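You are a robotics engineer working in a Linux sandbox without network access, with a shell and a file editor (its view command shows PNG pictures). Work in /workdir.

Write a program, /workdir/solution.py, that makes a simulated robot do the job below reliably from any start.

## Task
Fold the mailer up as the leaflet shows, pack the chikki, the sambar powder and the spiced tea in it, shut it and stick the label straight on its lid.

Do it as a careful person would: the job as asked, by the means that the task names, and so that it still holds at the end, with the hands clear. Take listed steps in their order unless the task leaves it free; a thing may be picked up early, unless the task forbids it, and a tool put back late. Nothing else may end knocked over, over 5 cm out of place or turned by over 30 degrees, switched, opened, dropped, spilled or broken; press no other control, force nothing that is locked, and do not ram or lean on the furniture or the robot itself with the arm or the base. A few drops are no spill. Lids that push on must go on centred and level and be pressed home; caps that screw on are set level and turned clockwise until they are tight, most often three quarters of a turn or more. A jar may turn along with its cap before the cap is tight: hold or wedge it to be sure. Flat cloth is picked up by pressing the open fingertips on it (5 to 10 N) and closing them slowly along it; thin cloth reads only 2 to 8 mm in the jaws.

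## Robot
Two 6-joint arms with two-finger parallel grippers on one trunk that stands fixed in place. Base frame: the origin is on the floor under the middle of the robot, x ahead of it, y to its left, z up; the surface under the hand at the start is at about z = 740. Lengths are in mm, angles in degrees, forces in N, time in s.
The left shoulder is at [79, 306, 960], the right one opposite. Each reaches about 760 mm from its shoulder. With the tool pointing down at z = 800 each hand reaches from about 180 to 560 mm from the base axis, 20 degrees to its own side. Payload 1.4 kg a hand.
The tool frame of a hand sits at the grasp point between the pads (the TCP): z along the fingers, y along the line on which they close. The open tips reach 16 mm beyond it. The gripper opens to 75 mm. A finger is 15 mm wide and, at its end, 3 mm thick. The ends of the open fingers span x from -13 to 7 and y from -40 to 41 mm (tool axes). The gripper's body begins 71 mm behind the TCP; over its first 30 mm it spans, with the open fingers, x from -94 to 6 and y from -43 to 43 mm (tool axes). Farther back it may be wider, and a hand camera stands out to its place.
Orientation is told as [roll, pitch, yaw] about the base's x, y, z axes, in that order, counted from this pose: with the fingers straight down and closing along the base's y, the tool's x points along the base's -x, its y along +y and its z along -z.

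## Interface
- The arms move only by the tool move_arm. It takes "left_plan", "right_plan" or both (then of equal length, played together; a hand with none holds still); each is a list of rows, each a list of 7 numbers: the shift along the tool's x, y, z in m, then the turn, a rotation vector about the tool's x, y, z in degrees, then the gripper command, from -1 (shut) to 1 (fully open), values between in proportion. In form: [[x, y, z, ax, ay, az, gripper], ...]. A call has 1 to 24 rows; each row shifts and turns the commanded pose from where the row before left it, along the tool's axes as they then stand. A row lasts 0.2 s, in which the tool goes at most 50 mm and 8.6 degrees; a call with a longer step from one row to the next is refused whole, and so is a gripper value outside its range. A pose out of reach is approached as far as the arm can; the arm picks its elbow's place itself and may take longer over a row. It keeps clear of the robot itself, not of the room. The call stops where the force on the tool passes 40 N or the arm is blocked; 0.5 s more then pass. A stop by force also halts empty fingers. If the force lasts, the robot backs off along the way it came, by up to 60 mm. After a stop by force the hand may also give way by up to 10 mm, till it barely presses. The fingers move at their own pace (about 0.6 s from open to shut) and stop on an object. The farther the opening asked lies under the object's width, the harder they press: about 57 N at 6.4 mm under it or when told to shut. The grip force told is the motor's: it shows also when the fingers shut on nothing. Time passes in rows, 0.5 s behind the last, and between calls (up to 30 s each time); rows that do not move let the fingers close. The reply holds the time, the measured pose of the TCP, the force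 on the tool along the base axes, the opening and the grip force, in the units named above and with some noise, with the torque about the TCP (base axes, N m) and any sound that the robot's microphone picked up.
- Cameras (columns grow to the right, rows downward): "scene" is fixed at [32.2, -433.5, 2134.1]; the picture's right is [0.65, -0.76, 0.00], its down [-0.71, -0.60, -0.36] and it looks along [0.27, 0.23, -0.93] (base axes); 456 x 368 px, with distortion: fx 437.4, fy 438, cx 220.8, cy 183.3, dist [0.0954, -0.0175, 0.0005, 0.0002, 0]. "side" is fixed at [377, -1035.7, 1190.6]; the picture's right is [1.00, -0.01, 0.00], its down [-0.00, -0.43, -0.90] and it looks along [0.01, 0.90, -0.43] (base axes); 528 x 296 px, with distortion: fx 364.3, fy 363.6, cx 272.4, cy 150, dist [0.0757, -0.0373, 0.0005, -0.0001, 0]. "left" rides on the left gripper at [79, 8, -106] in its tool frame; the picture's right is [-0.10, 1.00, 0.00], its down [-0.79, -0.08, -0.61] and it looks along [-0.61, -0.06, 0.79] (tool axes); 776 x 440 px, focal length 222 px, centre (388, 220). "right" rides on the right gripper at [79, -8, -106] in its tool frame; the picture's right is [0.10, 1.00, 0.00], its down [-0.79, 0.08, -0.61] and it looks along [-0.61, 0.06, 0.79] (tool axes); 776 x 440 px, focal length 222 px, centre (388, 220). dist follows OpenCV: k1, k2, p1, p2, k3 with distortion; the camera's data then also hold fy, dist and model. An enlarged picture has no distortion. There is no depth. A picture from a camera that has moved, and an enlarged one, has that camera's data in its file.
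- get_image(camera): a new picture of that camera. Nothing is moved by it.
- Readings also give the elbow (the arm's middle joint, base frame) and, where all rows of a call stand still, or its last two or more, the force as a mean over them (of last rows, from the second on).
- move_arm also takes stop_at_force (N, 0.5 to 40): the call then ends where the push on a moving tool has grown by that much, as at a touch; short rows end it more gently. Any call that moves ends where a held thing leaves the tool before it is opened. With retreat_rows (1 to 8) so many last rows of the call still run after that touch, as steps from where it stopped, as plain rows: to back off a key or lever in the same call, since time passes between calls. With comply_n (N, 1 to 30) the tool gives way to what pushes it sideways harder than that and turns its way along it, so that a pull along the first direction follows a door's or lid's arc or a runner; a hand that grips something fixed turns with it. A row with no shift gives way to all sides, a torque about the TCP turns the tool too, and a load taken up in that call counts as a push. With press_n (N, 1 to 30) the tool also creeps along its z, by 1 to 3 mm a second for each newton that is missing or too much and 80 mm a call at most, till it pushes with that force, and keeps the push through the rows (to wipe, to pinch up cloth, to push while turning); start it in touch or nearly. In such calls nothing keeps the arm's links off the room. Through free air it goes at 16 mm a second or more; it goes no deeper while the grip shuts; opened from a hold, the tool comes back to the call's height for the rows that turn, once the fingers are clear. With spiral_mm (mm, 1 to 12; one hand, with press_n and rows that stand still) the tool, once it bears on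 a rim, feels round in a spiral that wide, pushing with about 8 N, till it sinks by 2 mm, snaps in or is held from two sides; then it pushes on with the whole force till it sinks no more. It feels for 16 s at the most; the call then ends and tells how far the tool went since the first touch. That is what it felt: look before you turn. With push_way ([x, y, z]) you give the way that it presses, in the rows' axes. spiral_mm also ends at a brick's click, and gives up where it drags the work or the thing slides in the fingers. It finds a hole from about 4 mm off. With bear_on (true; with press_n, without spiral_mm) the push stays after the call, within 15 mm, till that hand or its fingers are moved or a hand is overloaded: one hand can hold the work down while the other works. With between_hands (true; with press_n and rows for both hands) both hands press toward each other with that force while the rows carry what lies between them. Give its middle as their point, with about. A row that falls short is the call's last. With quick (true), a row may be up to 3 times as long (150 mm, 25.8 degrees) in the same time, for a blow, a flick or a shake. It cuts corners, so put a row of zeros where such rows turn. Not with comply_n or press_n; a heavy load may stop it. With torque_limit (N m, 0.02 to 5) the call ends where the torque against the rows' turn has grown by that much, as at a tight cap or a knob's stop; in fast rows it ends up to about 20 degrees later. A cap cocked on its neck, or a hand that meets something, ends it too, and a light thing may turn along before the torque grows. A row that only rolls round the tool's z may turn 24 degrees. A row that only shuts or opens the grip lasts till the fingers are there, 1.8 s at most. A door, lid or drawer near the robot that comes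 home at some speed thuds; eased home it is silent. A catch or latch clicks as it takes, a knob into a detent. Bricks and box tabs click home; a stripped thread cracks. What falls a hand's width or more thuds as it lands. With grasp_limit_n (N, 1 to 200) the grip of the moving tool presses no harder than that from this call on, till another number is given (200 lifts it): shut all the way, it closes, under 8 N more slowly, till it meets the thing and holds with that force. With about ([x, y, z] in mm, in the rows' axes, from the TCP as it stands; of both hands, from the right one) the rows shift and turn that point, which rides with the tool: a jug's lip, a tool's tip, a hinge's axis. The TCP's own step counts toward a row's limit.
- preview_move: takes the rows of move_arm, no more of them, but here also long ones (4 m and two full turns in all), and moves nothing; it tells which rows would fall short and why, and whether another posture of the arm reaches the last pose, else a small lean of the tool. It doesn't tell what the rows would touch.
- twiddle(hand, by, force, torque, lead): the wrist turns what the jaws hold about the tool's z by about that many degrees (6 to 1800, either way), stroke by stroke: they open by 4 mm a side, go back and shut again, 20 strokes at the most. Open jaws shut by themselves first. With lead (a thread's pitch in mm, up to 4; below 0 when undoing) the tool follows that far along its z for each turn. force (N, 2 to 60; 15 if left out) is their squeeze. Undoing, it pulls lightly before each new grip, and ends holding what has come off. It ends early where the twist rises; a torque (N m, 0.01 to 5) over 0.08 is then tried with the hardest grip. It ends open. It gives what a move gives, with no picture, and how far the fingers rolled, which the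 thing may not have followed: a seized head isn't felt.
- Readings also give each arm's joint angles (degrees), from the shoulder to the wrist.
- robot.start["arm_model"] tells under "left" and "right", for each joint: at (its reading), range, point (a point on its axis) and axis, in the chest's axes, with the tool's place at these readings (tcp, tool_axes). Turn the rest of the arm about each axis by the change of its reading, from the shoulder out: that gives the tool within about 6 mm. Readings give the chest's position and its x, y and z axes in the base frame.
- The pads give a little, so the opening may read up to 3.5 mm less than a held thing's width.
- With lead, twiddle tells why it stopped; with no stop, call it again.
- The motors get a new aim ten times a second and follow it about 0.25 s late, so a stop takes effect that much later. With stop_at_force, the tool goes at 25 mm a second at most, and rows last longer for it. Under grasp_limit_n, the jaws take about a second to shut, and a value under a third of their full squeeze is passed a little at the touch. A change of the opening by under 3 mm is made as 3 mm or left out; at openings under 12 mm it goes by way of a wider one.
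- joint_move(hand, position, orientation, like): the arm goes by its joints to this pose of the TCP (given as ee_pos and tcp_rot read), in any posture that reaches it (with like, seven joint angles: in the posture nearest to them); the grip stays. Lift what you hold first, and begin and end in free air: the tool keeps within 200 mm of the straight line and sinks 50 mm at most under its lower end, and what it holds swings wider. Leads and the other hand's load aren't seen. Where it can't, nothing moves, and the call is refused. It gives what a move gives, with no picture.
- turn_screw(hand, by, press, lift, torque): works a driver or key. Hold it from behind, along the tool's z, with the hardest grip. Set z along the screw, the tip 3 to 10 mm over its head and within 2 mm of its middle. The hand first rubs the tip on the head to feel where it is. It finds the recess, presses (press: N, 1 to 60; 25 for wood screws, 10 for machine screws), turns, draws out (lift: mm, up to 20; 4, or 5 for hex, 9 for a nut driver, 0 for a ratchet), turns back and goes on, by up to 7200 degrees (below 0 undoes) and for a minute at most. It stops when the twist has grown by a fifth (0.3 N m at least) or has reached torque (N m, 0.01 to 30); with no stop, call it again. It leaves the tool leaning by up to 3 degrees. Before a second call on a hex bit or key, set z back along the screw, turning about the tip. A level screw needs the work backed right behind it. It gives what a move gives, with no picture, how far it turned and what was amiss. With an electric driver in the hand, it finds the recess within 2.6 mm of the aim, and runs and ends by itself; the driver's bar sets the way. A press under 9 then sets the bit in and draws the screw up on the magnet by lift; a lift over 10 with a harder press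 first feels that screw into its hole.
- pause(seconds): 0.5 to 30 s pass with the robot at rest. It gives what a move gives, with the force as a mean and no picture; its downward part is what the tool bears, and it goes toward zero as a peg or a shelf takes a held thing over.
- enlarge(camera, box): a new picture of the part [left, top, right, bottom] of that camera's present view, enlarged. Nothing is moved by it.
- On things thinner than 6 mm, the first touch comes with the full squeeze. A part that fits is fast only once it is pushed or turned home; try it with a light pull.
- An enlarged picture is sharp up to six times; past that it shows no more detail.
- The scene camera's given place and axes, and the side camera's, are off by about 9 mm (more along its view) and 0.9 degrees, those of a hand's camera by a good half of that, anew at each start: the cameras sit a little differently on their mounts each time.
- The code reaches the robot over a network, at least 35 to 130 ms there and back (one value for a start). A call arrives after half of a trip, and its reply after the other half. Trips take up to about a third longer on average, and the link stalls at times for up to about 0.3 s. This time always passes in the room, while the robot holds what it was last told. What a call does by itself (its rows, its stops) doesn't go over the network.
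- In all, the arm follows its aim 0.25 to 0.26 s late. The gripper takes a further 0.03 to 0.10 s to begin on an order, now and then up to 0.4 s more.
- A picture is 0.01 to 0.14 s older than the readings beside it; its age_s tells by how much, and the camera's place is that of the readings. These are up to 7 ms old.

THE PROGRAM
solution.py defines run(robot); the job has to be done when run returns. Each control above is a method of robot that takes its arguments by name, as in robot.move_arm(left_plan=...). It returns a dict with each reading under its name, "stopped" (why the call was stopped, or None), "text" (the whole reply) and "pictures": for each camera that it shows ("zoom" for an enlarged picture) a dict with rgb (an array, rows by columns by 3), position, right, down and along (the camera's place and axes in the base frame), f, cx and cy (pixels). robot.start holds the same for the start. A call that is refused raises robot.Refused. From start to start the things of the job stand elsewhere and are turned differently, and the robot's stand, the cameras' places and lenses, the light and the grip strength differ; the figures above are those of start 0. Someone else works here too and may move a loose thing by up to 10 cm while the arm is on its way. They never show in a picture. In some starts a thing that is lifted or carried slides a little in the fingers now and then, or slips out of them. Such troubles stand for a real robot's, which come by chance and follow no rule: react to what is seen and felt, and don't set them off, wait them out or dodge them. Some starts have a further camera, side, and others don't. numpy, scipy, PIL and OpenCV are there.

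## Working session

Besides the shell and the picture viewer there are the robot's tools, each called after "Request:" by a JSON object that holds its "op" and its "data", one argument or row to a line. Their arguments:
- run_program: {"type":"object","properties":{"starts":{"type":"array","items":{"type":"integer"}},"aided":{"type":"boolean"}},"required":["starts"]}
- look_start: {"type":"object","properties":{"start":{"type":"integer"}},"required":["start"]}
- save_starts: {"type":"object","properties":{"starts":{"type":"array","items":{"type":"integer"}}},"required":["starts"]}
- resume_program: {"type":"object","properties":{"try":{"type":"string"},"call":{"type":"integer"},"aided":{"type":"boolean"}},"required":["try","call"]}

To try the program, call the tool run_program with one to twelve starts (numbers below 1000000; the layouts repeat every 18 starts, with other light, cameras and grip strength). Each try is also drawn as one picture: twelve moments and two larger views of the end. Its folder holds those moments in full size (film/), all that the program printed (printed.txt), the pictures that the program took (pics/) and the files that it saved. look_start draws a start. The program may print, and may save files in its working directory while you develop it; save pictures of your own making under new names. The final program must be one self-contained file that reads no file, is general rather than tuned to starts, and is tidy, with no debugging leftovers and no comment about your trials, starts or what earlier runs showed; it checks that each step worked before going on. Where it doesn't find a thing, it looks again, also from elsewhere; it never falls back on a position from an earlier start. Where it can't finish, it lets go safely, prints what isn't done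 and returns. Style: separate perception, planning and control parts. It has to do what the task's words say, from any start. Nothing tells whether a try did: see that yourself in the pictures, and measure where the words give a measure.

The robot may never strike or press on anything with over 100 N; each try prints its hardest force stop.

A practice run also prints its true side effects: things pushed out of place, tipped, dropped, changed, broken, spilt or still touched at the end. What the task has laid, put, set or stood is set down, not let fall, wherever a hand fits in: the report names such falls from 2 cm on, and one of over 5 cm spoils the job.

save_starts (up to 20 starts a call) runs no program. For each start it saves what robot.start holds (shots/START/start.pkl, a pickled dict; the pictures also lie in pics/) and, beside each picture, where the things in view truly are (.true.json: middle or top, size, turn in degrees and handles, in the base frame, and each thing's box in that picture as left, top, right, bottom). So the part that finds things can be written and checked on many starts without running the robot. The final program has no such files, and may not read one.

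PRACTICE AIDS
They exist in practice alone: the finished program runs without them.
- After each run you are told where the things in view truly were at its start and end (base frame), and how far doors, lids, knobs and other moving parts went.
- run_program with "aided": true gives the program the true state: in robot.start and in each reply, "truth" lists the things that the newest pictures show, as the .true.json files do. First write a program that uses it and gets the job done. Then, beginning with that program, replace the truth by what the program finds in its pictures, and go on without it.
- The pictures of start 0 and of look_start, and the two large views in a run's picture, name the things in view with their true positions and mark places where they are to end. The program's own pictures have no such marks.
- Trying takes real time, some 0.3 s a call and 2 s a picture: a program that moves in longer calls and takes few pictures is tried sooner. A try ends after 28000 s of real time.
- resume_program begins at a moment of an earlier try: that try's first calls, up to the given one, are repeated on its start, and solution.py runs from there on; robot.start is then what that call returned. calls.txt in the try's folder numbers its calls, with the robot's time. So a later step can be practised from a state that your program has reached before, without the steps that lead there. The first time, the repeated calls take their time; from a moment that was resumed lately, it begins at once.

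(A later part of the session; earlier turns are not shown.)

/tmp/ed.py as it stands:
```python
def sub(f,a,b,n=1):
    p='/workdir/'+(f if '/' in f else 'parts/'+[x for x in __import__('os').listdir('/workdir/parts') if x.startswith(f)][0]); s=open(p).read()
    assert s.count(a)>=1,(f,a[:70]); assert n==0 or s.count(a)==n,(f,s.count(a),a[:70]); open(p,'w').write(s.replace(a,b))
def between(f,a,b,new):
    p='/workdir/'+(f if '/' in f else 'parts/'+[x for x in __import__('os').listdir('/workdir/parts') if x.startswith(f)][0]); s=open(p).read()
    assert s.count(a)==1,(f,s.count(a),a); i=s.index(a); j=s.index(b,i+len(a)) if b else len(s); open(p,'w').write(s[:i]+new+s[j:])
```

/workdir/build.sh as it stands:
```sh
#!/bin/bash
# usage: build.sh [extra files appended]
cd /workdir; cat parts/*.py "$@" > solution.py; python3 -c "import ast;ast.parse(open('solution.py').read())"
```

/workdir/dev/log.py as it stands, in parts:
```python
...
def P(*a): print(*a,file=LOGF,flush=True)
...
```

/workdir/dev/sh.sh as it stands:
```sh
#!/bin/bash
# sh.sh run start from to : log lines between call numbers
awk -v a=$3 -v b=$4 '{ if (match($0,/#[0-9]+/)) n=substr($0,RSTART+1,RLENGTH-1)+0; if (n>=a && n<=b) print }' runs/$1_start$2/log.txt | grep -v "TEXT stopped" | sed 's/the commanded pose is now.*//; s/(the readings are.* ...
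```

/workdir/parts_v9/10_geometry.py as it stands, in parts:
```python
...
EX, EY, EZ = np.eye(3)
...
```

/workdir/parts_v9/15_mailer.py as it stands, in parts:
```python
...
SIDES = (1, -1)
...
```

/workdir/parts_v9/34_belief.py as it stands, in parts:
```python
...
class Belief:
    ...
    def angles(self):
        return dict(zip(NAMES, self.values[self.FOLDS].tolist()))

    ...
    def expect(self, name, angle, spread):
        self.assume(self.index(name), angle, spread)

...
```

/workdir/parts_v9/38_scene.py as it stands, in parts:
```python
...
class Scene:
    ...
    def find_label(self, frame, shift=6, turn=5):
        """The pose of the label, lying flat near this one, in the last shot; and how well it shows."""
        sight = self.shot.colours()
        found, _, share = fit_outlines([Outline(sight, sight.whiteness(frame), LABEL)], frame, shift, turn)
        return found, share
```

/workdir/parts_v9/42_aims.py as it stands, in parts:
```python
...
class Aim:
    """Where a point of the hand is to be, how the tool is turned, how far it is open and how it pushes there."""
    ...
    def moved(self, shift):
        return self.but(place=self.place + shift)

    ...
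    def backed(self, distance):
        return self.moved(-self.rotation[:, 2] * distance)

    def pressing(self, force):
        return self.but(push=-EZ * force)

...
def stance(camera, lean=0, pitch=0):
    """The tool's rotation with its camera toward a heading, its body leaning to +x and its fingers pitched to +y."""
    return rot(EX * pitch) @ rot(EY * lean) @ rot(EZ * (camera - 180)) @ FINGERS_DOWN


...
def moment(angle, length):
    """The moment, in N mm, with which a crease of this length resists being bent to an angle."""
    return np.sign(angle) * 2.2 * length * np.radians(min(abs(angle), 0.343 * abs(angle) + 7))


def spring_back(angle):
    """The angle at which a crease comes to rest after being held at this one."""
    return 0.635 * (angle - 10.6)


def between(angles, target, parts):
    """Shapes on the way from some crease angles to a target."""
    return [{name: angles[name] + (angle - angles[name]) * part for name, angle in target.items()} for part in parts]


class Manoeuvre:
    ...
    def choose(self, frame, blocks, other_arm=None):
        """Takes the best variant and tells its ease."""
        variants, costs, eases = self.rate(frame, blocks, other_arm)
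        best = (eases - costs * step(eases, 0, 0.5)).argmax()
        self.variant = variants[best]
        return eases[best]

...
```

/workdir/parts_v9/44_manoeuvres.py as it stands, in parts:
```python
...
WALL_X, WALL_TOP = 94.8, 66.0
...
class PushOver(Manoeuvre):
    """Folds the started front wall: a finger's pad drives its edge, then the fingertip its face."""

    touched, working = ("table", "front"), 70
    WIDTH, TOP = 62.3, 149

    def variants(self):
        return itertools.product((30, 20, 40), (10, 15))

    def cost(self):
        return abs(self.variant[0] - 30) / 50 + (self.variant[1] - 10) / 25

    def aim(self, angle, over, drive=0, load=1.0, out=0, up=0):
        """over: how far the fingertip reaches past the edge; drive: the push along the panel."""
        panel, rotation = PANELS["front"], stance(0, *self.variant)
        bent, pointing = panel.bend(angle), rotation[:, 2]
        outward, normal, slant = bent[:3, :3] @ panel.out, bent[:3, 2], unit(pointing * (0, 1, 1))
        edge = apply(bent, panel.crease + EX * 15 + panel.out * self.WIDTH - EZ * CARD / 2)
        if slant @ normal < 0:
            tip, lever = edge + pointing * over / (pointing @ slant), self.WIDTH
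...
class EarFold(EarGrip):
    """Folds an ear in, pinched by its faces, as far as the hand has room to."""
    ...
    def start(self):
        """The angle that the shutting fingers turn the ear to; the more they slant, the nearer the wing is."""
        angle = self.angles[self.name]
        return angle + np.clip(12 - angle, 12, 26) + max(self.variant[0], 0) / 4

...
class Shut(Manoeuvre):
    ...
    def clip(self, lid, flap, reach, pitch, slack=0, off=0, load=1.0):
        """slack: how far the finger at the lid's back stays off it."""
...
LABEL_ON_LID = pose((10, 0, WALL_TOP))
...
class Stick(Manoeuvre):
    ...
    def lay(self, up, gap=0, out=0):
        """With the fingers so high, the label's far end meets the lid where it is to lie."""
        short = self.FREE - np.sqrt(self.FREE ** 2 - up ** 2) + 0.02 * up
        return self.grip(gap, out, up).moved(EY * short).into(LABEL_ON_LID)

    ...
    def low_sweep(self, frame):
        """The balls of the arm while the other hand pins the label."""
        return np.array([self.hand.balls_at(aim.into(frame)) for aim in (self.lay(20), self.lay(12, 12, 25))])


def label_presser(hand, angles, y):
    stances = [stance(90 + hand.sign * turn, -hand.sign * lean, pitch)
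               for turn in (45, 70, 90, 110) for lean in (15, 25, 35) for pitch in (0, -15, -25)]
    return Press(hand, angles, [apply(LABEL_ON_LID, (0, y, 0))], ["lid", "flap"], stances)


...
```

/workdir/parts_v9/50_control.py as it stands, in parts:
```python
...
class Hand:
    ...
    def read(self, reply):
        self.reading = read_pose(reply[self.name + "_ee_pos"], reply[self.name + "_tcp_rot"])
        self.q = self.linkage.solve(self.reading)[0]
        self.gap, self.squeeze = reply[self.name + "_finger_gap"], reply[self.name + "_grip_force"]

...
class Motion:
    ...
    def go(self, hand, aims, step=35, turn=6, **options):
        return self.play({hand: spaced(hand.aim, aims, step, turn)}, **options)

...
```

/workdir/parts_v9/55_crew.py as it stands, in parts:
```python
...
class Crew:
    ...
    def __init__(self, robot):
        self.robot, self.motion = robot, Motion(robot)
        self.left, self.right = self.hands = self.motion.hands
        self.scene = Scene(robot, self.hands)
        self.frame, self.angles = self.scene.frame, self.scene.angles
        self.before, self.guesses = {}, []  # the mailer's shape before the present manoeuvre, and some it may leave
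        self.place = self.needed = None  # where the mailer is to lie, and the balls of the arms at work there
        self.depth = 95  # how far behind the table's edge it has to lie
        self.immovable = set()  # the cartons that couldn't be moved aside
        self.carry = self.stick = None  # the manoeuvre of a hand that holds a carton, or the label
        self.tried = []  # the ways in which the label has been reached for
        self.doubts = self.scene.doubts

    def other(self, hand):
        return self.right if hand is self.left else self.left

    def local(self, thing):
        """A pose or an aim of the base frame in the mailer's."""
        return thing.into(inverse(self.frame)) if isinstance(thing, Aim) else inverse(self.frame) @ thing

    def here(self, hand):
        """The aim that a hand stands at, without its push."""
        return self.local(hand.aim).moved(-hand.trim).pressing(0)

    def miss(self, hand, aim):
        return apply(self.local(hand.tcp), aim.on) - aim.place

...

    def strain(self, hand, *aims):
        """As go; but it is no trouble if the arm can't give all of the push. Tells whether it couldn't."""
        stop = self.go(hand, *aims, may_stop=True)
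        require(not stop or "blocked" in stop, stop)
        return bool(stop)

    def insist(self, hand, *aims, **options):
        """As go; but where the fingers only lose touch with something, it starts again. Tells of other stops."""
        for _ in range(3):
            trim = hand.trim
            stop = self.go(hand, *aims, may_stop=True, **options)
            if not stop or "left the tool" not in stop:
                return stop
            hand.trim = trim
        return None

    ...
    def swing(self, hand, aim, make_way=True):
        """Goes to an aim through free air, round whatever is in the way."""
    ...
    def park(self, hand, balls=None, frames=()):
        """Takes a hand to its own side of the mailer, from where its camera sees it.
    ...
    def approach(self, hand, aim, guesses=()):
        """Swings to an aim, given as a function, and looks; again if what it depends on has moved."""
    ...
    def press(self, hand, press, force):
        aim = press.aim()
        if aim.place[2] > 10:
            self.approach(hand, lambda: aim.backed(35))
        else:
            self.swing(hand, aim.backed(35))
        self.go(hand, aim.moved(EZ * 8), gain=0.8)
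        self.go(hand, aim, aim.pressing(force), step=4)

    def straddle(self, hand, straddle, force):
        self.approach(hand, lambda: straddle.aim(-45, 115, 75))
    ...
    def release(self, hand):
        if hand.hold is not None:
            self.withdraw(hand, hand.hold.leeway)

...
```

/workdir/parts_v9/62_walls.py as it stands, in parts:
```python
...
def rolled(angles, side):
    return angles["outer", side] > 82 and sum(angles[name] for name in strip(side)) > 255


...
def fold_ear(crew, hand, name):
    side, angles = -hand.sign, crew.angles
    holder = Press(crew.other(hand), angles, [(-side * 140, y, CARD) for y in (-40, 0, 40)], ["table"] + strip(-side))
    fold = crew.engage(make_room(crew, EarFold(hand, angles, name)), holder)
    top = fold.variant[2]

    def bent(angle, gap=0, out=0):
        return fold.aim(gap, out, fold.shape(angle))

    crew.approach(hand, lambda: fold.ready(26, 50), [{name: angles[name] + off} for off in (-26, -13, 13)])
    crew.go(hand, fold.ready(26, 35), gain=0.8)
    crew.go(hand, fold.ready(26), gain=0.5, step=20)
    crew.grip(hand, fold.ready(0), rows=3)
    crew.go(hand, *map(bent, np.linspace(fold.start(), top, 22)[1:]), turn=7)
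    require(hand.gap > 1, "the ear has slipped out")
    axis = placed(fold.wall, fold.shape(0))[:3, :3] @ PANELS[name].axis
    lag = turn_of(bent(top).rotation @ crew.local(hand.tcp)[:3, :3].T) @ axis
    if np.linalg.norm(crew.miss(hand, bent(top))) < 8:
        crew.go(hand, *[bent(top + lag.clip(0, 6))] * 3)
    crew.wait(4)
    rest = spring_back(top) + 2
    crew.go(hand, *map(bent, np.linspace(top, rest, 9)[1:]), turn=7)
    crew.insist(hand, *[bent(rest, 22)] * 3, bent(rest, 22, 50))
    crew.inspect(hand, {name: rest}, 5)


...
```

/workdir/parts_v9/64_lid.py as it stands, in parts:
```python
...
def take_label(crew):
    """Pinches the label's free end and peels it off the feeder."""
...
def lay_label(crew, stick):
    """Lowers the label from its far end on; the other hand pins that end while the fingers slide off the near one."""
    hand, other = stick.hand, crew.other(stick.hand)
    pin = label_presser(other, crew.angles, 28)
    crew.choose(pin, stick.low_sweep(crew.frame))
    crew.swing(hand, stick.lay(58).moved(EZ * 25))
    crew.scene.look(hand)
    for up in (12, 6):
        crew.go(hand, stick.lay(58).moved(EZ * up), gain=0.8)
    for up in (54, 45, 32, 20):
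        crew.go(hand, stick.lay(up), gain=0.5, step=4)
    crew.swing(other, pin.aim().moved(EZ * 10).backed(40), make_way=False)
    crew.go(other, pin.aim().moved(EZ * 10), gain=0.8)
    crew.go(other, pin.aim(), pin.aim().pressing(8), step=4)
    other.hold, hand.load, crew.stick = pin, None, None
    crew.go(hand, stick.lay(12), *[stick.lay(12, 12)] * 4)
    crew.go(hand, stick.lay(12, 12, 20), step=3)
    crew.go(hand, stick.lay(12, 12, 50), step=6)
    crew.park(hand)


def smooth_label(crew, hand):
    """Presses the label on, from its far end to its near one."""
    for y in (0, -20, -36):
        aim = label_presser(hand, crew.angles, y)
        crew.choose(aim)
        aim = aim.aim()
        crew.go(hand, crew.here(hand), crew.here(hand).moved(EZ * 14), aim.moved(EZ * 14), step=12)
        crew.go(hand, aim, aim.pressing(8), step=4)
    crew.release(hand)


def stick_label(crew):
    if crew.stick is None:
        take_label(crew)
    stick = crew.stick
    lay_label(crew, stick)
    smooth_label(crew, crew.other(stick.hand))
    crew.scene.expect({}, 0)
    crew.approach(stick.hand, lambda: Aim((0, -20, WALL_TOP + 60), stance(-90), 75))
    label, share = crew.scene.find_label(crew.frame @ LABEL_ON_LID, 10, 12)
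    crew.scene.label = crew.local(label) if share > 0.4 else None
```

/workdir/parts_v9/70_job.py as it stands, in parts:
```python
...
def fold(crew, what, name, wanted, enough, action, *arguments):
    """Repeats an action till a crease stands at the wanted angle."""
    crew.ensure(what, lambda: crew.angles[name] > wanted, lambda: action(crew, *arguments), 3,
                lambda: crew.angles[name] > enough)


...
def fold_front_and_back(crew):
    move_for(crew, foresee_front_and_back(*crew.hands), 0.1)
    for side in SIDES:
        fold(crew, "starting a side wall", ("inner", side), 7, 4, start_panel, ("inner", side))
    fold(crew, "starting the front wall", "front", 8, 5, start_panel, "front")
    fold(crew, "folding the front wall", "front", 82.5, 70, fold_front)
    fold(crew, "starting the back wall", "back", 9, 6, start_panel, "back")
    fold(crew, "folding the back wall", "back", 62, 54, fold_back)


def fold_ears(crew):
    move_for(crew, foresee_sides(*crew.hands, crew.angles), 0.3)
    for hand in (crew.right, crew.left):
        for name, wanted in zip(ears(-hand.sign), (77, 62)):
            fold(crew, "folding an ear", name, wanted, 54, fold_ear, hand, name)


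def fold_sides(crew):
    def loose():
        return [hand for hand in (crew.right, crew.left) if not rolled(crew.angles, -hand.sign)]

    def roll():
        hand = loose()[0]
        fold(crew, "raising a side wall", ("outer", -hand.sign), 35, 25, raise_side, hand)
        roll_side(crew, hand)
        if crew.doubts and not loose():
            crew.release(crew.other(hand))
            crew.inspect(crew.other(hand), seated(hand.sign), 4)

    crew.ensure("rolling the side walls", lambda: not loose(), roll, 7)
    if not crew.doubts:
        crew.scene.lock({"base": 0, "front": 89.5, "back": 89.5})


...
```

```bash
cd /workdir && for d in runs/093*/ runs/096*/; do echo -n "$(basename $d) "; awk '/== #.* draw_tabs_in/{f=1; printf " |"} f&&/ go /&&/\/[0-9]/{match($0,/g[0-9.]+\/[0-9]+/); g=substr($0,RSTART,RLENGTH); match($0,/F \[[^]]*\]/); split(substr($0,RSTART+3,RLENGTH-4),a," "); F=a[3]} f&&/heard/{printf " click%s@%s",gsub(/click/,"click"),F} f&&/->/{printf " %s F%s",g,F; f=0}' $d/log.txt; echo; done; W=150 dev/sh.sh 087 12 0 400 | awk '/== #.* fold_front/{n++} n==2' | head -32
```

```text
093_start36 
093_start37  | click2@7.6 g9.2/10 F10.8 | click2@9. g9.2/10 F12.1
093_start38  | click2@9.4 g9.2/11 F13.4 | click2@8.8 g9.2/11 F12.4
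093_start40  | click2@8.8 g9.4/10 F12.7 | click2@9.2 g9.4/10 F12.1
093_start41  | g9.3/5 F5.8 | click2@6.1 g9.3/10 F9.8
093_start42  | g16.2/3 F6.3
093_start43 
093_start44  | click2@7. g9.2/9 F9.7 | click2@5.7 g9.4/10 F10.4
093_start46  | click2@10.4 g9.4/6 F10.9 | click2@9.4 g9.4/6 F9.3
093_start49  | click2@8.9 g9.4/9 F12.8 | g8.8/25 F22.6
093_start50  | click2@11.9 g9.4/7 F10.7 | click2@5.8 g9.3/10 F9.7
093_start53  | click2@6.5 g9.2/9 F9. | click2@9.7 g9.2/10 F13.1
096_start54  | click2@9.5 g9.6/5 F6.3 | click2@6.6 g9.2/11 F8.2
096_start55  | click2@10.1 g9.2/10 F13.3 | click2@9.2 g9.2/10 F12.2
096_start57  | click2@7.2 g9.5/9 F10.9 | click2@6.6 g9.2/10 F9.9
096_start59  | click2@11.2 g9.6/7 F7.7 | click2@10.1 g9.3/10 F13.6
096_start60  | click2@6. g9.3/10 F10.1 | click2@7.2 g9.3/10 F11.4
096_start61  | click2@8.7 g9.2/9 F13. | click2@7.7 g9.2/9 F11.2
096_start62  | click2@6.3 g9.5/9 F9.8 | click2@5.8 g9.2/9 F9.9
096_start63  | click2@6.1 g9.4/9 F9.7 | click2@6.3 g9.4/9 F11.5
096_start65  | g9.4/5 F7.6 | g9.0/9 F13. | g9.2/6 F9.5 | g8.5/30 F22.1 | g9.1/5 F9. | g9.2/6 F9. | g9.1/6 F8.7
096_start66  | click2@8.6 g9.4/9 F10.3 | click2@10. g9.4/10 F11.1
096_start69  | click2@20.9 g9.2/21 F23.7 | click2@10.7 g9.2/9 F13.3
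096_start70  | click2@10.4 g9.4/10 F13.4 | click2@7.6 g9.6/6 F9.
== #123 t240 cpu27 fold_front
 choose PushOver R 1.15 (30,10) 
 #125 look R True q0.88/138 d [-0.7 -0.5 0.1] E(350 78 -74) T(345 76 -74 t0) 
 #126 go R [15. -79.1 51.3] e [1.8 -3.2 -1.4] trim [-1.5 2.6 1.1] F [0.2 -0.4 1.2] g43.4 
 #127 go R [15. -79.1 41.3] e [2. -1.3 -4.] trim [-1.5 2.6 1.1] F [0. -0.9 1.1] g43.4 
 #128 go R [15. -60.4 46.1] e [-6.9 46.5 21.8] trim [2.7 -16. -12.] F [-1.6 3.6 -1.2] g33.8 
 #129 go R [15. -46.6 44.3] e [1.3 28.9 4.6] trim [1.9 -16. -14.7] F [1.7 -2. 0.4] g25.9 
 #130 go R [15. -36.7 40.1] e [5.9 23.5 -6.3] trim [-1.7 -16. -11.] F [-0.3 -0.9 0.2] g25.9 
 #131 go R [15. -29.8 35.1] e [7.4 15.3 -10.9] trim [-6.1 -16. -4.4] F [-0.8 0.1 0.6] g25.9 
 #132 go R [15. -23.5 28.3] e [8.5 4. -14.6] trim [-11.2 -16. 4.3] F [0.2 -1.8 -0.6] g25.9 
 #133 go R [15. -23.5 28.3] e [3.7 0.8 -6.5] trim [-13.4 -16. 8.2] F [-0.6 0.1 -1.] g25.9 
 #135 go R [15. -60.4 46.1] e [1.4 -0.2 0.8] trim [0. 0. 0.] F [0.5 1.3 0.4] g33.9 front=77
 #136 go R [4.6 -68. 95.1] e [1.2 0.8 1.6] trim [0. 0. 0.] F [-0.4 0.5 -3.4] g42.9 front=73
 #137 look R True q0.86/154 d [0.6 0.5 -0.2] E(349 78 -74) T(345 76 -74 t0) front=72/73
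 -> E(349 78 -74) T(345 76 -74 t0) front=72/73 fe+=-4/-1 i+=10/11 i-=12/14
```

```bash
cd /workdir && grep -n 'PushOver\|\.TOP\|moment(' parts/*.py | cut -c1-170; cat dev/ed.py; cat parts/46_layout*.py | sed -n 1,140p
```

```text
parts/42_aims.py:75:def moment(angle, length):
parts/44_manoeuvres.py:160:class PushOver(Manoeuvre):
parts/44_manoeuvres.py:184:        push = normal * load * (moment(max(angle, 11), 190) / lever + ears) - outward * drive
parts/44_manoeuvres.py:189:        return [(self.aim(angle, over), {"front": angle}) for angle, over in ((14, 15), (70, 16), (self.TOP, 18))]
parts/44_manoeuvres.py:221:        across = (moment(shape[0], 190) - moment(shape[1], 174)) / 62.7 + 0.4
parts/44_manoeuvres.py:328:        push = inner[:3, 2] * moment(rest / 2, 112) / 46 * (np.interp(rest, (93, 132), (1, 0)), 1, 1)
parts/44_manoeuvres.py:422:        return [angle for angle in (20, 45, 70, 90, 110, 125, 140) if angle > self.angles[self.wing] + 5] + [self.TOP]
parts/46_layout.py:19:    return [[LiftBack(left, FRONT_UP), LiftBack(right, FRONT_UP)], [PushOver(right, STARTED)],
parts/62_walls.py:71:    push = crew.engage(make_room(crew, PushOver(hand, angles)), holder)
parts/62_walls.py:86:    stops = [start] + [angle for angle in (30, 50, 70, 90, 108, 122, 133, 142) if angle > start + 5] + [push.TOP] * 3
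parts/62_walls.py:90:    crew.ease_off(hand, *[push.aim(90 + (push.TOP - 90) * part, 18, 0, part) for part in np.linspace(1, 0, 5)])
parts/62_walls.py:93:    expected = {"front": spring_back(push.TOP)}
parts/64_lid.py:61:    lid, stops = crew.angles["lid"], [crew.angles[roll.wing]] + roll.way() + [roll.TOP]
parts/64_lid.py:66:    crew.ease_off(hand, roll.aim(roll.shape(roll.TOP, lid)), roll.aim(roll.shape(135, lid), load=0.5),
def sub(f,a,b,n=1):
    p='/workdir/'+(f if '/' in f else 'parts/'+[x for x in __import__('os').listdir('/workdir/parts') if x.startswith(f)][0]); s=open(p).read()
    assert s.count(a)>=1,(f,a[:70]); assert n==0 or s.count(a)==n,(f,s.count(a),a[:70]); open(p,'w').write(s.replace(a,b))
def between(f,a,b,new):
    p='/workdir/'+(f if '/' in f else 'parts/'+[x for x in __import__('os').listdir('/workdir/parts') if x.startswith(f)][0]); s=open(p).read()
    assert s.count(a)==1,(f,s.count(a),a); i=s.index(a); j=s.index(b,i+len(a)) if b else len(s); open(p,'w').write(s[:i]+new+s[j:])


# ============================================================================
# Planning: where on the table the work is done, and how things get there
# ============================================================================

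AHEAD = pose((370, 0, 0), rot(EZ * -90))  # square before the robot, where most steps have room
FLAT = dict.fromkeys(NAMES, 0.0)
STARTED = {**FLAT, "front": 13, ("inner", 1): 14, ("inner", -1): 14}
FRONT_UP = {**STARTED, "front": 84, "back": 16, "lid": -16}
WALLS_UP = {**FLAT, **dict.fromkeys(walls(1) + walls(-1) + ["back"], 90)}
LID_UP = {**WALLS_UP, "lid": 3}
WINGS_IN = {**LID_UP, ("wing", 1): 90, ("wing", -1): 90}


def foresee_front_and_back(left, right):
    """The steps that fold these walls, each as the manoeuvres that can do it, with the mailer as it will then be."""
    starts = [levers(left, right, FLAT, name) for name in ("front", "back", ("inner", 1), ("inner", -1))]
    return [[LiftBack(left, FRONT_UP), LiftBack(right, FRONT_UP)], [PushOver(right, STARTED)],
            [Straddle(left, FRONT_UP), Straddle(right, FRONT_UP)], *starts]


def foresee_sides(left, right, angles):
    """Likewise the steps that fold the ears and the side walls, from these angles on."""
    found, folded = [], {**angles, **dict.fromkeys(ears(1) + ears(-1), 80)}
    for hand in (left, right):
        side = -hand.sign
        found += [EarFold(hand, dict(angles), name) for name in ears(side)]
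        found += [Scoop(hand, folded), Roll(hand, {**folded, **strip_shape(side, 52, 16, 14)})]
    return [[each] for each in found + [EarGrip(left, folded, ("back ear", -1))]]


def foresee_lid(left, right, angles):
    """Likewise the steps that close the lid."""
    found = [Shut(right, {**WINGS_IN, "flap": 66}), LidFold(right, WINGS_IN, "flap")]
    for hand in (left, right):
        wing = "wing", -hand.sign
        found += [WingRoll(hand, {**LID_UP, wing: 62}), LidFold(hand, LID_UP, wing)]
    return [[LidRaise(left, dict(angles)), LidRaise(right, dict(angles))]] + [[each] for each in found]


def rim_points(frame, angles):
    """Points along the edges of the mailer's panels."""
    frames = (frame @ all_placed(angles))[BLANK.panel[::4]]
    return np.einsum("nij,nj->ni", frames[:, :3, :3], BLANK.points[::4]) + frames[:, :3, 3]


def elbow_room(frame, angles, blocks):
    """How far the mailer is from the nearest block."""
    points = np.maximum(rim_points(frame, angles), (-np.inf, -np.inf, frame[2, 3] + 40))
    return min(block.distance(points).min() for block in blocks)


def remoteness(a, b):
    """About how far the mailer's parts go between two poses."""
    change = difference(a, b)
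    return np.hypot(np.linalg.norm(change[:2]), 2.6 * change[5])


def choose_place(steps, frame, angles, ground, blocks, depth, bearable):
    """The pose at which these steps have most room; the present one if that is worse by no more than is bearable.

    depth: how far behind the table's edge the middle of the base is to lie.
    """
    def hardship(candidate, limit=np.inf):
        total = (max(depth - ground.inside(apply(candidate, [(-98, 0, 0), (98, 0, 0)])).min(), 0) / 25) ** 2
        total += (max(15 - elbow_room(candidate, angles, blocks), 0) / 15) ** 2
        total += remoteness(frame, candidate) / 1500 + remoteness(AHEAD, candidate) / 500
        for manoeuvres in steps:
            if total < limit:
                ease = best_of(manoeuvres, candidate, blocks)[0]
                total += max(1 - ease, 0) ** 2 + 4 * max(0.35 - ease, 0)
        return total

    def placed_at(place):
        return pose((*place[:2], frame[2, 3]), rot(EZ * place[2]))

    best, least = vec(*frame[:2, 3], heading(frame[:, 0])), hardship(frame)
    present = least
    if present < bearable + remoteness(AHEAD, frame) / 1000:
        return frame
    for place in itertools.product((350, 390), (20, -40, 80, 140), (-90, -75)):
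        total = hardship(placed_at(place), least)
        if total < least:
            best, least = vec(*place), total
    for size in (30, 30, 15, 15):
        for way in np.vstack([np.diag((1, 1, 0.3)), -np.diag((1, 1, 0.3))]):
            total = hardship(placed_at(best + way * size), least)
            if total < least:
                best, least = best + way * size, total
    return frame if present < least + bearable else placed_at(best)


# Corners in the flat blank's outline: where a fingertip sits in each, and the ways it can push there
NOTCHES = [(vec(s * 156, e * 65.5, 0), np.array([(-s, 0, 0), (0, -e, 0)])) for s in SIDES for e in SIDES]
NOTCHES += [(vec(s * 88.5, 236.5, 0), np.array([(-s, 0, 0), (-0.33 * s, -0.94, 0)])) for s in SIDES]
NOTCHES += [(vec(s * 112, 126, 0), np.array([(-0.57 * s, 0.82, 0), (-0.08 * s, -1, 0)])) for s in SIDES]
NOTCHES += [(vec(0, -116, 0), np.array([(0.7, 0.7, 0), (-0.7, 0.7, 0)]))]


class Nudge(Manoeuvre):
    """A fingertip in a notch of the flat blank, which it pushes along through a move."""

    touched, working = ["table"] + NAMES, 14

    def __init__(self, hand, notch, move):
        super().__init__(hand, FLAT)
        (self.spot, self.ways), self.move = notch, move

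    def variants(self):
        return STANCES

    def cost(self):
        return 1.5 * (1 + self.variant[2, 2])

    def place(self, part, back=0):
        return apply(blend(np.eye(4), self.move, part), self.spot - unit(self.ways.sum(0)) * back)

    def aim(self, part, back=0, up=0):
        return touch(self.place(part, back) + EZ * up, self.variant)

    def stages(self):
        return [(Aim(place + EZ * 4, self.variant, 0, (0, 0, 14)), {}) for place in self.places]

    def tabulate(self):
        self.places = [self.place(0, 16), self.place(0.5), self.place(1)]
        return super().tabulate()


def can_push(notches, move):
    """Whether fingertips in these notches can overcome the blank's friction all through a move."""
    def wrenches(points, forces):
        return np.c_[forces[:, :2], np.cross(points, forces)[:, 2] / 150]

    pushes = np.vstack([wrenches(spot, ways @ rot(EZ * slip)) for spot, ways in notches for slip in (-6, 6)])
    change = difference(np.eye(4), move)
    for part in (0, 1):
        sliding = change[:3] @ rot(change[3:] * part) + np.cross(np.radians(change[3:]), BLANK.inside)
        forces, missing = nnls(pushes.T, wrenches(BLANK.inside, units(sliding)).mean(0))
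        if missing > 0.02 or forces.sum() > 2.5:
```

```bash
cd /workdir && cat > /tmp/e1.py <<'E'
exec(open('dev/ed.py').read())
sub('42','''def moment(angle, length):
    """The moment, in N mm, with which a crease of this length resists being bent to an angle."""
    return np.sign(angle) * 2.2 * length * np.radians(min(abs(angle), 0.343 * abs(angle) + 7))
''','''def moment(angle, length, rest=0):
    """The moment, in N mm, with which a crease of this length resists being bent from its rest to an angle."""
    return np.sign(angle) * 2.2 * length * np.radians(np.clip(abs(angle) - rest, 0, 0.343 * abs(angle) + 7))
''')
sub('42','''    return 0.635 * (angle - 10.6)

''','''    return 0.635 * (angle - 10.6)


def shortfall(angle, top):
    """If a fold to a top angle has left a crease a little too open, how much farther the next one is to go."""
    return np.clip((spring_back(top) + 1 - angle) / 0.635, 0, 8) * (angle > 0.7 * spring_back(top))

''')
sub('44','''    WIDTH, TOP = 62.3, 149

''','''    WIDTH, TOP = 62.3, 149

    def __init__(self, hand, angles):
        super().__init__(hand, angles)
        self.top = self.TOP + shortfall(angles["front"], self.TOP)
        self.rest = angles["front"] * (angles["front"] > 40)

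''')
sub('44','(moment(max(angle, 11), 190) / lever + ears)','(moment(max(angle, 11), 190, self.rest) / lever + ears)')
sub('44','(70, 16), (self.TOP, 18))]','(70, 16), (self.top, 18))]')
sub('62','+ [push.TOP] * 3','+ [push.top] * 3')
sub('62','90 + (push.TOP - 90) * part','90 + (push.top - 90) * part')
sub('62','''    top = fold.variant[2]

''','''    top = fold.variant[2]
    more = shortfall(angles[name], top)

''')
sub('62','[bent(top + lag.clip(0, 6))]','[bent(top + lag.clip(0, 6) + more)]')
sub('70','"front", 82.5, 70,','"front", 85, 70,')
sub('70','(77, 62)','(83, 62)')
sub('70','''def fold_sides(crew):
    def loose():
        return [hand for hand in (crew.right, crew.left) if not rolled(crew.angles, -hand.sign)]
''','''def fold_sides(crew):
    """The first wall to be rolled needs its front ear well folded in; it then holds the front wall for the second."""
    right_ear, left_ear = (crew.angles["front ear", side] for side in SIDES)
    hands = (crew.left, crew.right) if right_ear < min(83, left_ear - 2) else (crew.right, crew.left)

    def loose():
        return [hand for hand in hands if not rolled(crew.angles, -hand.sign)]
''')
# press: weaker push where the wrist can't give it
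sub('55','''    def strain(self, hand, *aims):
        """As go; but it is no trouble if the arm can't give all of the push. Tells whether it couldn't."""
        stop = self.go(hand, *aims, may_stop=True)
''','''    def strain(self, hand, *aims, **options):
        """As go; but it is no trouble if the arm can't give all of the push. Tells whether it couldn't."""
        stop = self.go(hand, *aims, may_stop=True, **options)
''')
sub('55','''        self.go(hand, aim, aim.pressing(force), step=4)

    def straddle''','''        trim = hand.trim
        if self.strain(hand, aim, aim.pressing(force), step=4):
            hand.trim = trim
            self.go(hand, aim.pressing(0.6 * force), step=4)

    def straddle''')
# label
sub('55','''        self.tried = []  # the ways in which the label has been reached for
''','''        self.tried, self.pinned = [], False  # the ways in which the label has been reached for; whether it is laid
''')
sub('64','''    other.hold, hand.load, crew.stick = pin, None, None
''','''    other.hold, hand.load, crew.stick, crew.pinned = pin, None, None, True
''')
sub('64','''    crew.go(hand, stick.lay(12, 12, 50), step=6)
    crew.park(hand)
''','''    crew.go(hand, stick.lay(12, 12, 45), step=6)
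    crew.release(other)
    crew.park(hand)
''')
between('64','def smooth_label(crew, hand):',None,'''def smooth_label(crew, hand):
    """Presses the label on, from its far end to its near one."""
    for y in (0, -20, -36):
        presser = label_presser(hand, crew.angles, y)
        crew.choose(presser)
        aim = presser.aim()
        if np.linalg.norm(crew.miss(hand, aim)) > 80:
            crew.swing(hand, aim.moved(EZ * 14).backed(25))
        crew.go(hand, crew.here(hand), crew.here(hand).moved(EZ * 14), aim.moved(EZ * 14), step=12,
                gain=0.8 * (y == 0))
        crew.go(hand, aim, aim.pressing(8), step=4)
        hand.hold = presser
    crew.release(hand)


def stick_label(crew):
    if crew.stick is None and not crew.pinned:
        take_label(crew)
    if not crew.pinned:
        lay_label(crew, crew.stick)
    hand = crew.tried[-1].hand
    smooth_label(crew, crew.other(hand))
    crew.scene.expect({}, 0)
    crew.approach(hand, lambda: Aim((0, -20, WALL_TOP + 60), stance(-90), 75))
    label, share = crew.scene.find_label(crew.frame @ LABEL_ON_LID, 10, 12)
    crew.scene.label, crew.pinned = crew.local(label) if share > 0.4 else None, False
''')
sub('44','for aim in (self.lay(20), self.lay(12, 12, 25))])','for aim in (self.lay(20), self.lay(12, 12, 35))])')
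E
python3 /tmp/e1.py && grep -n 'label_margin' parts/*.py; cat dev/dry.py | head -60
```

```text
parts/38_scene.py:29:        self.surveyed, self.label_margin = False, 10
parts/38_scene.py:38:        size = FEEDER + (4, 34, 4) + self.label_margin * vec(0.6, 1, 0.8)
parts/38_scene.py:39:        feeder = Block(self.feeder @ pose((0, -15 - self.label_margin / 2, 0)), size)
parts/70_job.py:75:    crew.scene.label_margin = 0
import sys,os,glob
S=int(sys.argv[1]); os.makedirs('/workdir/viz/dry%d'%S,exist_ok=True); os.chdir('/workdir/viz/dry%d'%S)
for f in sorted(glob.glob('/workdir/parts/*.py')): exec(compile(open(f).read(),f,'exec'))
import pickle
START=pickle.load(open('/workdir/shots/10/start.pkl','rb')); w=pickle.load(open('/workdir/dev/W.pkl','rb'))[S]
class Fake:
    class Refused(Exception): pass
    def __init__(s):
        s.start=START; s.T={h:read_pose(START[h+'_ee_pos'],START[h+'_tcp_rot']) for h in('left','right')}; s.g={'left':75,'right':75}; s.t=0
    def reply(s):
        r={'stopped':None,'text':'','clock':s.t}
        for h,T in s.T.items():
            g=s.g[h]; c=CREW[0]; hand=c.left if h=='left' else c.right
            r.update({h+'_ee_pos':T[:3,3],h+'_tcp_rot':told_angles(T),h+'_wrist_force':[0,0,0],h+'_grip_force':0,h+'_finger_gap':max(g,2.1) if hand.load is None or not c.carry else c.carry.size[1]})
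        return r
    def move_arm(s,left_plan=None,right_plan=None,**k):
        for h,p in (('left',left_plan),('right',right_plan)):
            for row in p or []:
                assert np.linalg.norm(row[:3])<=0.05 and np.linalg.norm(row[3:6])<=8.6 and len(p)<=24
                s.T[h]=s.T[h]@nudge(np.r_[np.array(row[:3])*1000,row[3:6]]); s.g[h]=(row[6]+1)*37.5
        s.t+=0.2*len(left_plan or right_plan)+0.6; return s.reply()
    def pause(s,seconds): s.t+=seconds; return s.reply()
    def joint_move(s,**k): return s.reply()
class FS:
    def colours(s): return None
_req=require
def require(c,t):
    if t and ('shut on nothing' in t or 'slipped' in t or 'between the' in t): return
    _req(c,t)
Scene.snap=lambda s,h:FS()
def look(s,h,g=()): s.shot=FS(); s.belief.covariance*=0; return True
Scene.look=look; Scene.learn_fingertips=lambda *a:None; Scene.sharpen_carton=lambda s,n:True; Scene.find_label=lambda s,F,*a:(F,0 if not a and CREW[0].tried[-1].hand.aim.gap<1 else 1)
def seek(s,*a): s.belief.values[2]=740; s.place_mailer(w['M'],1,1); return True
Scene.seek_mailer=seek
def things(s,*a):
    G=Ground.__new__(Ground); vars(G).update(w['G']); s.ground,s.feeder,s.leaflet=G,w['F'],Block(**w['leaf']); s.cartons.update({n:Block(**c) for n,c in w['C'].items()}); return []
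Scene.find_things=things
def fc(s,sg,n,near=None,tumbled=False):
    if within_box(PUT[0]): s.packed.add(n); return True
    F=s.frame@PUT[0]; s.cartons[n]=Block(pose((*F[:2,3],740),rot(EZ*heading(F[:,0]))),CARTONS[n]); return True
Scene.find_carton=fc; PUT=[None]
_sd=set_down
def set_down(c): PUT[0]=c.carry.target; _sd(c)
def expect_lid(s,back,slope,o): s.expect({'back':back,'lid':slope-back,**o},1)
Scene.expect_lid=expect_lid
exec(compile(open('/workdir/dev/log.py').read(),'log.py','exec'))
Scene.fit=lambda *a:True
run(Fake())
```

```bash
cd /workdir && cat > /tmp/e2.py <<'E'
exec(open('dev/ed.py').read())
sub('64','''aim.moved(EZ * 14), step=12,
                gain=0.8 * (y == 0))''','''aim.moved(EZ * 14), gain=0.5, step=12)''')
E
python3 /tmp/e2.py
cat > dev/x_stress.py <<'E'

STOP_AFTER=4
GROUP=[None]
def TWEAK(robot):
    GROUP[0]='AB'[int(robot.start['pictures']['scene']['rgb'].astype(np.int64).sum())%3==0]; P('GROUP',GROUP[0])
_pi=PushOver.__init__
def pi(s,h,a):
    _pi(s,h,a)
    if GROUP[0]=='A' and a['front']<40: s.top=142
PushOver.__init__=pi
_fe=fold_ear
def fold_ear(crew,hand,name):
    weak=name[0]=='front ear' and crew.angles[name]<50 and (GROUP[0]=='A' or name[1]==1)
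    if GROUP[0]=='B' and name==('front ear',1) and crew.angles[name]>60: return
    v=EarFold.variants
    if weak: EarFold.variants=lambda s:itertools.product(range(-10,66,5),SIDES,(134,))
    try: _fe(crew,hand,name)
    finally: EarFold.variants=v
E
(python3 dev/dry.py 0 & python3 dev/dry.py 5; wait) 2>&1 | tail; grep '!!!\|END\|CRASH' viz/dry0/log.txt viz/dry5/log.txt | cut -c1-200; grep -A14 'smooth_label' viz/dry0/log.txt | cut -c1-120
```

```text
viz/dry0/log.txt:END #522 t1088 cpu113 E(375 -10 -84) front=88/0 back=88/0 lid=90/0 flap=90/0 fe+=90/0 be+=90/0 w+=91/0 o+=90/0 t+=85/0 i+=95/0 fe-=90/0 be-=90/0 w-=91/0 o-=90/0 t-=85/0 i-=95/0    
viz/dry5/log.txt:END #540 t1126 cpu115 E(365 5 -90) front=88/0 back=88/0 lid=90/0 flap=90/0 fe+=90/0 be+=90/0 w+=91/0 o+=90/0 t+=85/0 i+=95/0 fe-=90/0 be-=90/0 w-=91/0 o-=90/0 t-=85/0 i-=95/0    
== #511 t1060 cpu112 smooth_label L
   choose Press L 1.30 ([10.  0. 66.],t15>-180,c134) 
     #512 go L [10.  0. 80.] e [1.2 1.1 5.2] trim [0.5 1.  1.1] F [0. 0. 0.] g2.1/0 
     #513 go L [10.  0. 66.] e [-21.4 -18.5 -29.4] trim [0.5 1.  1.1] F [0. 0. 0.] g2.1/0 
   choose Press L 1.30 ([ 10. -20.  66.],t15>-180,c159) 
     #514 go L [ 10. -20.  80.] e [ 0.9  0.7 -0.3] trim [0.  0.6 1.2] F [0. 0. 0.] g2.1/0 
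     #515 go L [ 10. -20.  66.] e [-19.2 -15.2 -26.6] trim [0.  0.6 1.2] F [0. 0. 0.] g2.1/0 
   choose Press L 1.30 ([ 10. -36.  66.],t15>-180,c180) 
     #516 go L [ 10. -36.  80.] e [ 0.5  0.3 -0.1] trim [-0.2  0.5  1.3] F [0. 0. 0.] g2.1/0 
     #517 go L [ 10. -36.  66.] e [-18.  -12.4 -25. ] trim [-0.2  0.5  1.3] F [0. 0. 0.] g2.1/0 
     #518 go L [ -0.4 -36.  109.6] e [1.1 2.  5.6] trim [-0.2  0.5  1.3] F [0. 0. 0.] g24.1 
   -> 
   park L
    label 1.00 (376 -20 -84) 
   -> 
```

```bash
cd /workdir && ./build.sh dev/log.py dev/x_stress.py && tail -5 solution.py
```

```text
    if GROUP[0]=='B' and name==('front ear',1) and crew.angles[name]>60: return
    v=EarFold.variants
    if weak: EarFold.variants=lambda s:itertools.product(range(-10,66,5),SIDES,(134,))
    try: _fe(crew,hand,name)
    finally: EarFold.variants=v
```

Request:
{"op": "run_program", "data": {
  "starts": [74,76,77,78,81,82,83,84,85,86,88,89],
  "aided": true
}}

```text
start 74: the program ran to its end; ended at 837 s after 443 calls; force stops 1, the hardest at 40 N; side effects: none; picture: runs/097_start74/film.png
truly, at the start (base frame, mm): mailer middle [270.0, 41.0, 741.0], turned -51.0 degrees; chikki middle [422.0, -293.0, 749.0], turned -40.0 degrees; mailer inside top [273.0, 43.0, 743.0], turned -51.0 degrees; sambar powder middle [458.0, 418.0, 751.0], turned -103.0 degrees; spiced tea middle [253.0, -197.0, 751.0], turned -26.0 degrees; label middle [540.0, -245.0, 815.0], turned -72.0 degrees; mailer back wall middle [340.0, 98.0, 741.0], turned to -0.0 degrees (shut 90.0, open 0.0); mailer lid middle [409.0, 154.0, 741.0], turned to -0.0 degrees (shut 90.0, open 0.0); mailer left back ear middle [263.0, 191.0, 741.0], turned to 0.0 degrees (shut 90.0, open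 0.0); mailer right back ear middle [415.0, 3.0, 741.0], turned to 0.0 degrees (shut 90.0, open 0.0); mailer left lid wing middle [341.0, 240.0, 741.0], turned to 0.0 degrees (shut 90.0, open 0.0); mailer left outer wall middle [188.0, 142.0, 741.0], turned to -0.0 degrees (shut 90.0, open 0.0); mailer right lid wing middle [479.0, 68.0, 741.0], turned to 0.0 degrees (shut 90.0, open 0.0); mailer right outer wall middle [352.0, -60.0, 741.0], turned to -0.0 degrees (shut 90.0, open 0.0); mailer front wall middle [200.0, -16.0, 741.0], turned to 0.0 degrees (shut 90.0, open 0.0); mailer left wall top middle [166.0, 169.0, 741.0], turned to 0.0 degrees (shut 90.0, open 0.0)
truly, at the end (base frame, mm): mailer middle [367.0, 36.0, 741.0], turned -92.0 degrees; chikki middle [379.0, -390.0, 749.0], turned -13.0 degrees; mailer inside top [371.0, 36.0, 743.0], turned -92.0 degrees; sambar powder middle [379.0, 462.0, 751.0], turned -151.0 degrees; spiced tea middle [302.0, -488.0, 751.0], turned -38.0 degrees; label middle [540.0, -245.0, 815.0], turned -72.0 degrees; mailer left lid wing middle [454.0, 142.0, 858.0], turned to 11.7 degrees (shut 90.0, open 0.0); mailer left wall top middle [371.0, 131.0, 805.0], turned to 81.5 degrees (shut 90.0, open 0.0); mailer right lid wing middle [449.0, -78.0, 856.0], turned to 0.1 degrees (shut 90.0, open 0.0); mailer right wall top middle [363.0, -59.0, 805.0], turned to 87.4 degrees (shut 90.0, open 0.0); mailer left outer wall middle [371.0, 134.0, 773.0], turned to 89.6 degrees (shut 90.0, open 0.0); mailer left front ear middle [337.0, 132.0, 772.0], turned to 89.5 degrees (shut 90.0, open 0.0); mailer left inner wall middle [371.0, 127.0, 775.0], turned to 97.8 degrees (shut 90.0, open 0.0); mailer left back ear middle [404.0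, 130.0, 772.0], turned to 89.5 degrees (shut 90.0, open 0.0); mailer right outer wall middle [363.0, -62.0, 773.0], turned to 89.6 degrees (shut 90.0, open 0.0); mailer right front ear middle [330.0, -58.0, 772.0], turned to 89.5 degrees (shut 90.0, open 0.0)
truly, parts that move: mailer back wall turns from 90 (shut) to 0 (open) degrees: -0 at the start, -0.1 to 128.8 on the way, 87.9 at the end; mailer lid turns from 90 (shut) to 0 (open) degrees: -0 at the start, -46 to 2.5 on the way, -26.5 at the end; mailer left back ear turns from 90 (shut) to 0 (open) degrees: 0 at the start, -0.3 to 121.7 on the way, 89.5 at the end; mailer right back ear turns from 90 (shut) to 0 (open) degrees: 0 at the start, -0.3 to 122 on the way, 89.5 at the end; mailer left lid wing turns from 90 (shut) to 0 (open) degrees: 0 at the start, 0 to 36.5 on the way, 11.7 at the end; mailer left outer wall turns from 90 (shut) to 0 (open) degrees: -0 at the start, -0.1 to 90.4 on the way, 89.6 at the end; mailer right lid wing turns from 90 (shut) to 0 (open) degrees: 0 at the start, 0 to 0.1 on the way, 0.1 at the end; mailer right outer wall turns from 90 (shut) to 0 (open) degrees: -0 at the start, -0.3 to 90.4 on the way, 89.6 at the end

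start 76: the program ran to its end; ended at 767 s after 399 calls; force stops 0; side effects: none; picture: runs/097_start76/film.png
truly, at the start (base frame, mm): mailer middle [424.0, 96.0, 741.0], turned -89.0 degrees; chikki middle [410.0, -355.0, 749.0], turned -132.0 degrees; mailer inside top [428.0, 96.0, 743.0], turned -89.0 degrees; sambar powder middle [544.0, 401.0, 751.0], turned -81.0 degrees; spiced tea middle [351.0, -229.0, 751.0], turned -136.0 degrees; label middle [558.0, -235.0, 815.0], turned -80.0 degrees; mailer left front ear middle [333.0, 215.0, 741.0], turned to -0.0 degrees (shut 90.0, open 0.0); mailer front wall middle [334.0, 94.0, 741.0], turned to 0.0 degrees (shut 90.0, open 0.0); mailer left outer wall middle [422.0, 226.0, 741.0], turned to -0.0 degrees (shut 90.0, open 0.0); mailer left wall top middle [421.0, 260.0, 741.0], turned to 0.0 degrees (shut 90.0, open 0.0); mailer right front ear middle [338.0, -27.0, 741.0], turned to -0.0 degrees (shut 90.0, open 0.0); mailer right inner wall middle [428.0, -103.0, 741.0], turned to 0.0 degrees (shut 90.0, open 0.0); mailer left inner wall middle [420.0, 295.0, 741.0], turned to 0.0 degrees (shut 90.0, open 0.0); mailer right wall top middle [428.0, -69.0, 741.0], turned to 0.0 degrees (shut 90.0, open 0.0); mailer left back ear middle [511.0, 219.0, 741.0], turned to 0.0 degrees (shut 90.0, open 0.0); mailer right outer wall middle [427.0, -34.0, 741.0], turned to -0.0 degrees (shut 90.0, open 0.0)
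truly, at the end (base frame, mm): mailer middle [356.0, 58.0, 741.0], turned -89.0 degrees; chikki middle [410.0, -355.0, 749.0], turned -132.0 degrees; mailer inside top [360.0, 58.0, 743.0], turned -89.0 degrees; sambar powder middle [365.0, 467.0, 751.0], turned 29.0 degrees; spiced tea middle [357.0, -481.0, 751.0], turned 148.0 degrees; label middle [558.0, -235.0, 815.0], turned -80.0 degrees; mailer left lid wing middle [430.0, 170.0, 860.0], turned to 10.8 degrees (shut 90.0, open 0.0); mailer left wall top middle [353.0, 153.0, 805.0], turned to 90.2 degrees (shut 90.0, open 0.0); mailer right lid wing middle [439.0, -50.0, 859.0], turned to 0.0 degrees (shut 90.0, open 0.0); mailer left outer wall middle [353.0, 157.0, 773.0], turned to 89.6 degrees (shut 90.0, open 0.0); mailer right wall top middle [358.0, -37.0, 805.0], turned to 85.3 degrees (shut 90.0, open 0.0); mailer left front ear middle [320.0, 152.0, 772.0], turned to 89.5 degrees (shut 90.0, open 0.0); mailer left inner wall middle [353.0, 149.0, 773.0], turned to 89.2 degrees (shut 90.0, open 0.0); mailer left back ear middle [387.0, 154.0, 772.0], turned to 89.5 degrees (shut 90.0, open 0.0); mailer right outer wall middle [358.0, -41.0, 773.0], turned to 89.6 degrees (shut 90.0, open 0.0); mailer right front ear middle [325.0, -38.0, 772.0], turned to 89.5 degrees (shut 90.0, open 0.0)
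truly, parts that move: mailer left front ear turns from 90 (shut) to 0 (open) degrees: -0 at the start, -74.9 to 149.2 on the way, 89.5 at the end; mailer front wall turns from 90 (shut) to 0 (open) degrees: 0 at the start, 0 to 160.1 on the way, 89.2 at the end; mailer left outer wall turns from 90 (shut) to 0 (open) degrees: -0 at the start, -0.1 to 90.4 on the way, 89.6 at the end; mailer left wall top turns from 90 (shut) to 0 (open) degrees: 0 at the start, -1.1 to 98.6 on the way, 90.2 at the end; mailer right front ear turns from 90 (shut) to 0 (open) degrees: -0 at the start, -74.9 to 149.1 on the way, 89.5 at the end; mailer right inner wall turns from 90 (shut) to 0 (open) degrees: 0 at the start, 0 to 110.4 on the way, 94 at the end; mailer left inner wall turns from 90 (shut) to 0 (open) degrees: 0 at the start, 0 to 108.3 on the way, 89.2 at the end; mailer right wall top turns from 90 (shut) to 0 (open) degrees: 0 at the start, -2.7 to 97.6 on the way, 85.3 at the end

start 77: the program ran to its end; ended at 754 s after 382 calls; force stops 0; side effects: none; picture: runs/097_start77/film.png
truly, at the start (base frame, mm): mailer middle [373.0, 136.0, 741.0], turned -107.0 degrees; chikki middle [305.0, -264.0, 749.0], turned 180.0 degrees; mailer inside top [377.0, 135.0, 743.0], turned -107.0 degrees; sambar powder middle [370.0, 499.0, 751.0], turned -101.0 degrees; spiced tea middle [342.0, -162.0, 751.0], turned 143.0 degrees; label middle [550.0, -161.0, 815.0], turned -65.0 degrees; mailer front wall middle [287.0, 163.0, 741.0], turned to 0.0 degrees (shut 90.0, open 0.0); mailer left front ear middle [324.0, 278.0, 741.0], turned to -0.0 degrees (shut 90.0, open 0.0); mailer left outer wall middle [412.0, 260.0, 741.0], turned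 to -0.0 degrees (shut 90.0, open 0.0); mailer left wall top middle [422.0, 293.0, 741.0], turned to 0.0 degrees (shut 90.0, open 0.0); mailer back wall middle [459.0, 109.0, 741.0], turned to -0.0 degrees (shut 90.0, open 0.0); mailer left back ear middle [494.0, 225.0, 741.0], turned to 0.0 degrees (shut 90.0, open 0.0); mailer left inner wall middle [432.0, 326.0, 741.0], turned to 0.0 degrees (shut 90.0, open 0.0); mailer right front ear middle [252.0, 47.0, 741.0], turned to -0.0 degrees (shut 90.0, open 0.0); mailer right outer wall middle [334.0, 12.0, 741.0], turned to -0.0 degrees (shut 90.0, open 0.0); mailer right back ear middle [422.0, -6.0, 741.0], turned to 0.0 degrees (shut 90.0, open 0.0)
truly, at the end (base frame, mm): mailer middle [374.0, 60.0, 741.0], turned -91.0 degrees; chikki middle [342.0, -465.0, 749.0], turned 151.0 degrees; mailer inside top [378.0, 60.0, 743.0], turned -91.0 degrees; sambar powder middle [370.0, 499.0, 751.0], turned -101.0 degrees; spiced tea middle [503.0, -323.0, 751.0], turned 177.0 degrees; label middle [550.0, -161.0, 815.0], turned -65.0 degrees; mailer left lid wing middle [457.0, 168.0, 859.0], turned to 9.6 degrees (shut 90.0, open 0.0); mailer left wall top middle [376.0, 155.0, 805.0], turned to 87.2 degrees (shut 90.0, open 0.0); mailer left outer wall middle [376.0, 159.0, 773.0], turned to 89.6 degrees (shut 90.0, open 0.0); mailer left front ear middle [343.0, 156.0, 772.0], turned to 89.5 degrees (shut 90.0, open 0.0); mailer left inner wall middle [376.0, 152.0, 774.0], turned to 92.1 degrees (shut 90.0, open 0.0); mailer right lid wing middle [455.0, -52.0, 857.0], turned to 0.0 degrees (shut 90.0, open 0.0); mailer left back ear middle [409.0, 154.0, 772.0], turned to 89.5 degrees (shut 90.0, open 0.0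); mailer right wall top middle [371.0, -35.0, 804.0], turned to 93.7 degrees (shut 90.0, open 0.0); mailer right outer wall middle [371.0, -38.0, 773.0], turned to 89.6 degrees (shut 90.0, open 0.0); mailer right front ear middle [338.0, -34.0, 772.0], turned to 89.5 degrees (shut 90.0, open 0.0)
truly, parts that move: mailer front wall turns from 90 (shut) to 0 (open) degrees: 0 at the start, 0 to 157.1 on the way, 89.1 at the end; mailer left front ear turns from 90 (shut) to 0 (open) degrees: -0 at the start, -65.2 to 144.6 on the way, 89.5 at the end; mailer left outer wall turns from 90 (shut) to 0 (open) degrees: -0 at the start, -0.1 to 90.4 on the way, 89.6 at the end; mailer left wall top turns from 90 (shut) to 0 (open) degrees: 0 at the start, -1 to 98.3 on the way, 87.2 at the end; mailer back wall turns from 90 (shut) to 0 (open) degrees: -0 at the start, -0.1 to 132.3 on the way, 89 at the end; mailer left back ear turns from 90 (shut) to 0 (open) degrees: 0 at the start, -0.1 to 121.8 on the way, 89.5 at the end; mailer left inner wall turns from 90 (shut) to 0 (open) degrees: 0 at the start, 0 to 108.6 on the way, 92.1 at the end; mailer right front ear turns from 90 (shut) to 0 (open) degrees: -0 at the start, -65.2 to 135.3 on the way, 89.5 at the end

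start 78: the program ran to its end; ended at 866 s after 430 calls; force stops 0; side effects: none; picture: runs/097_start78/film.png
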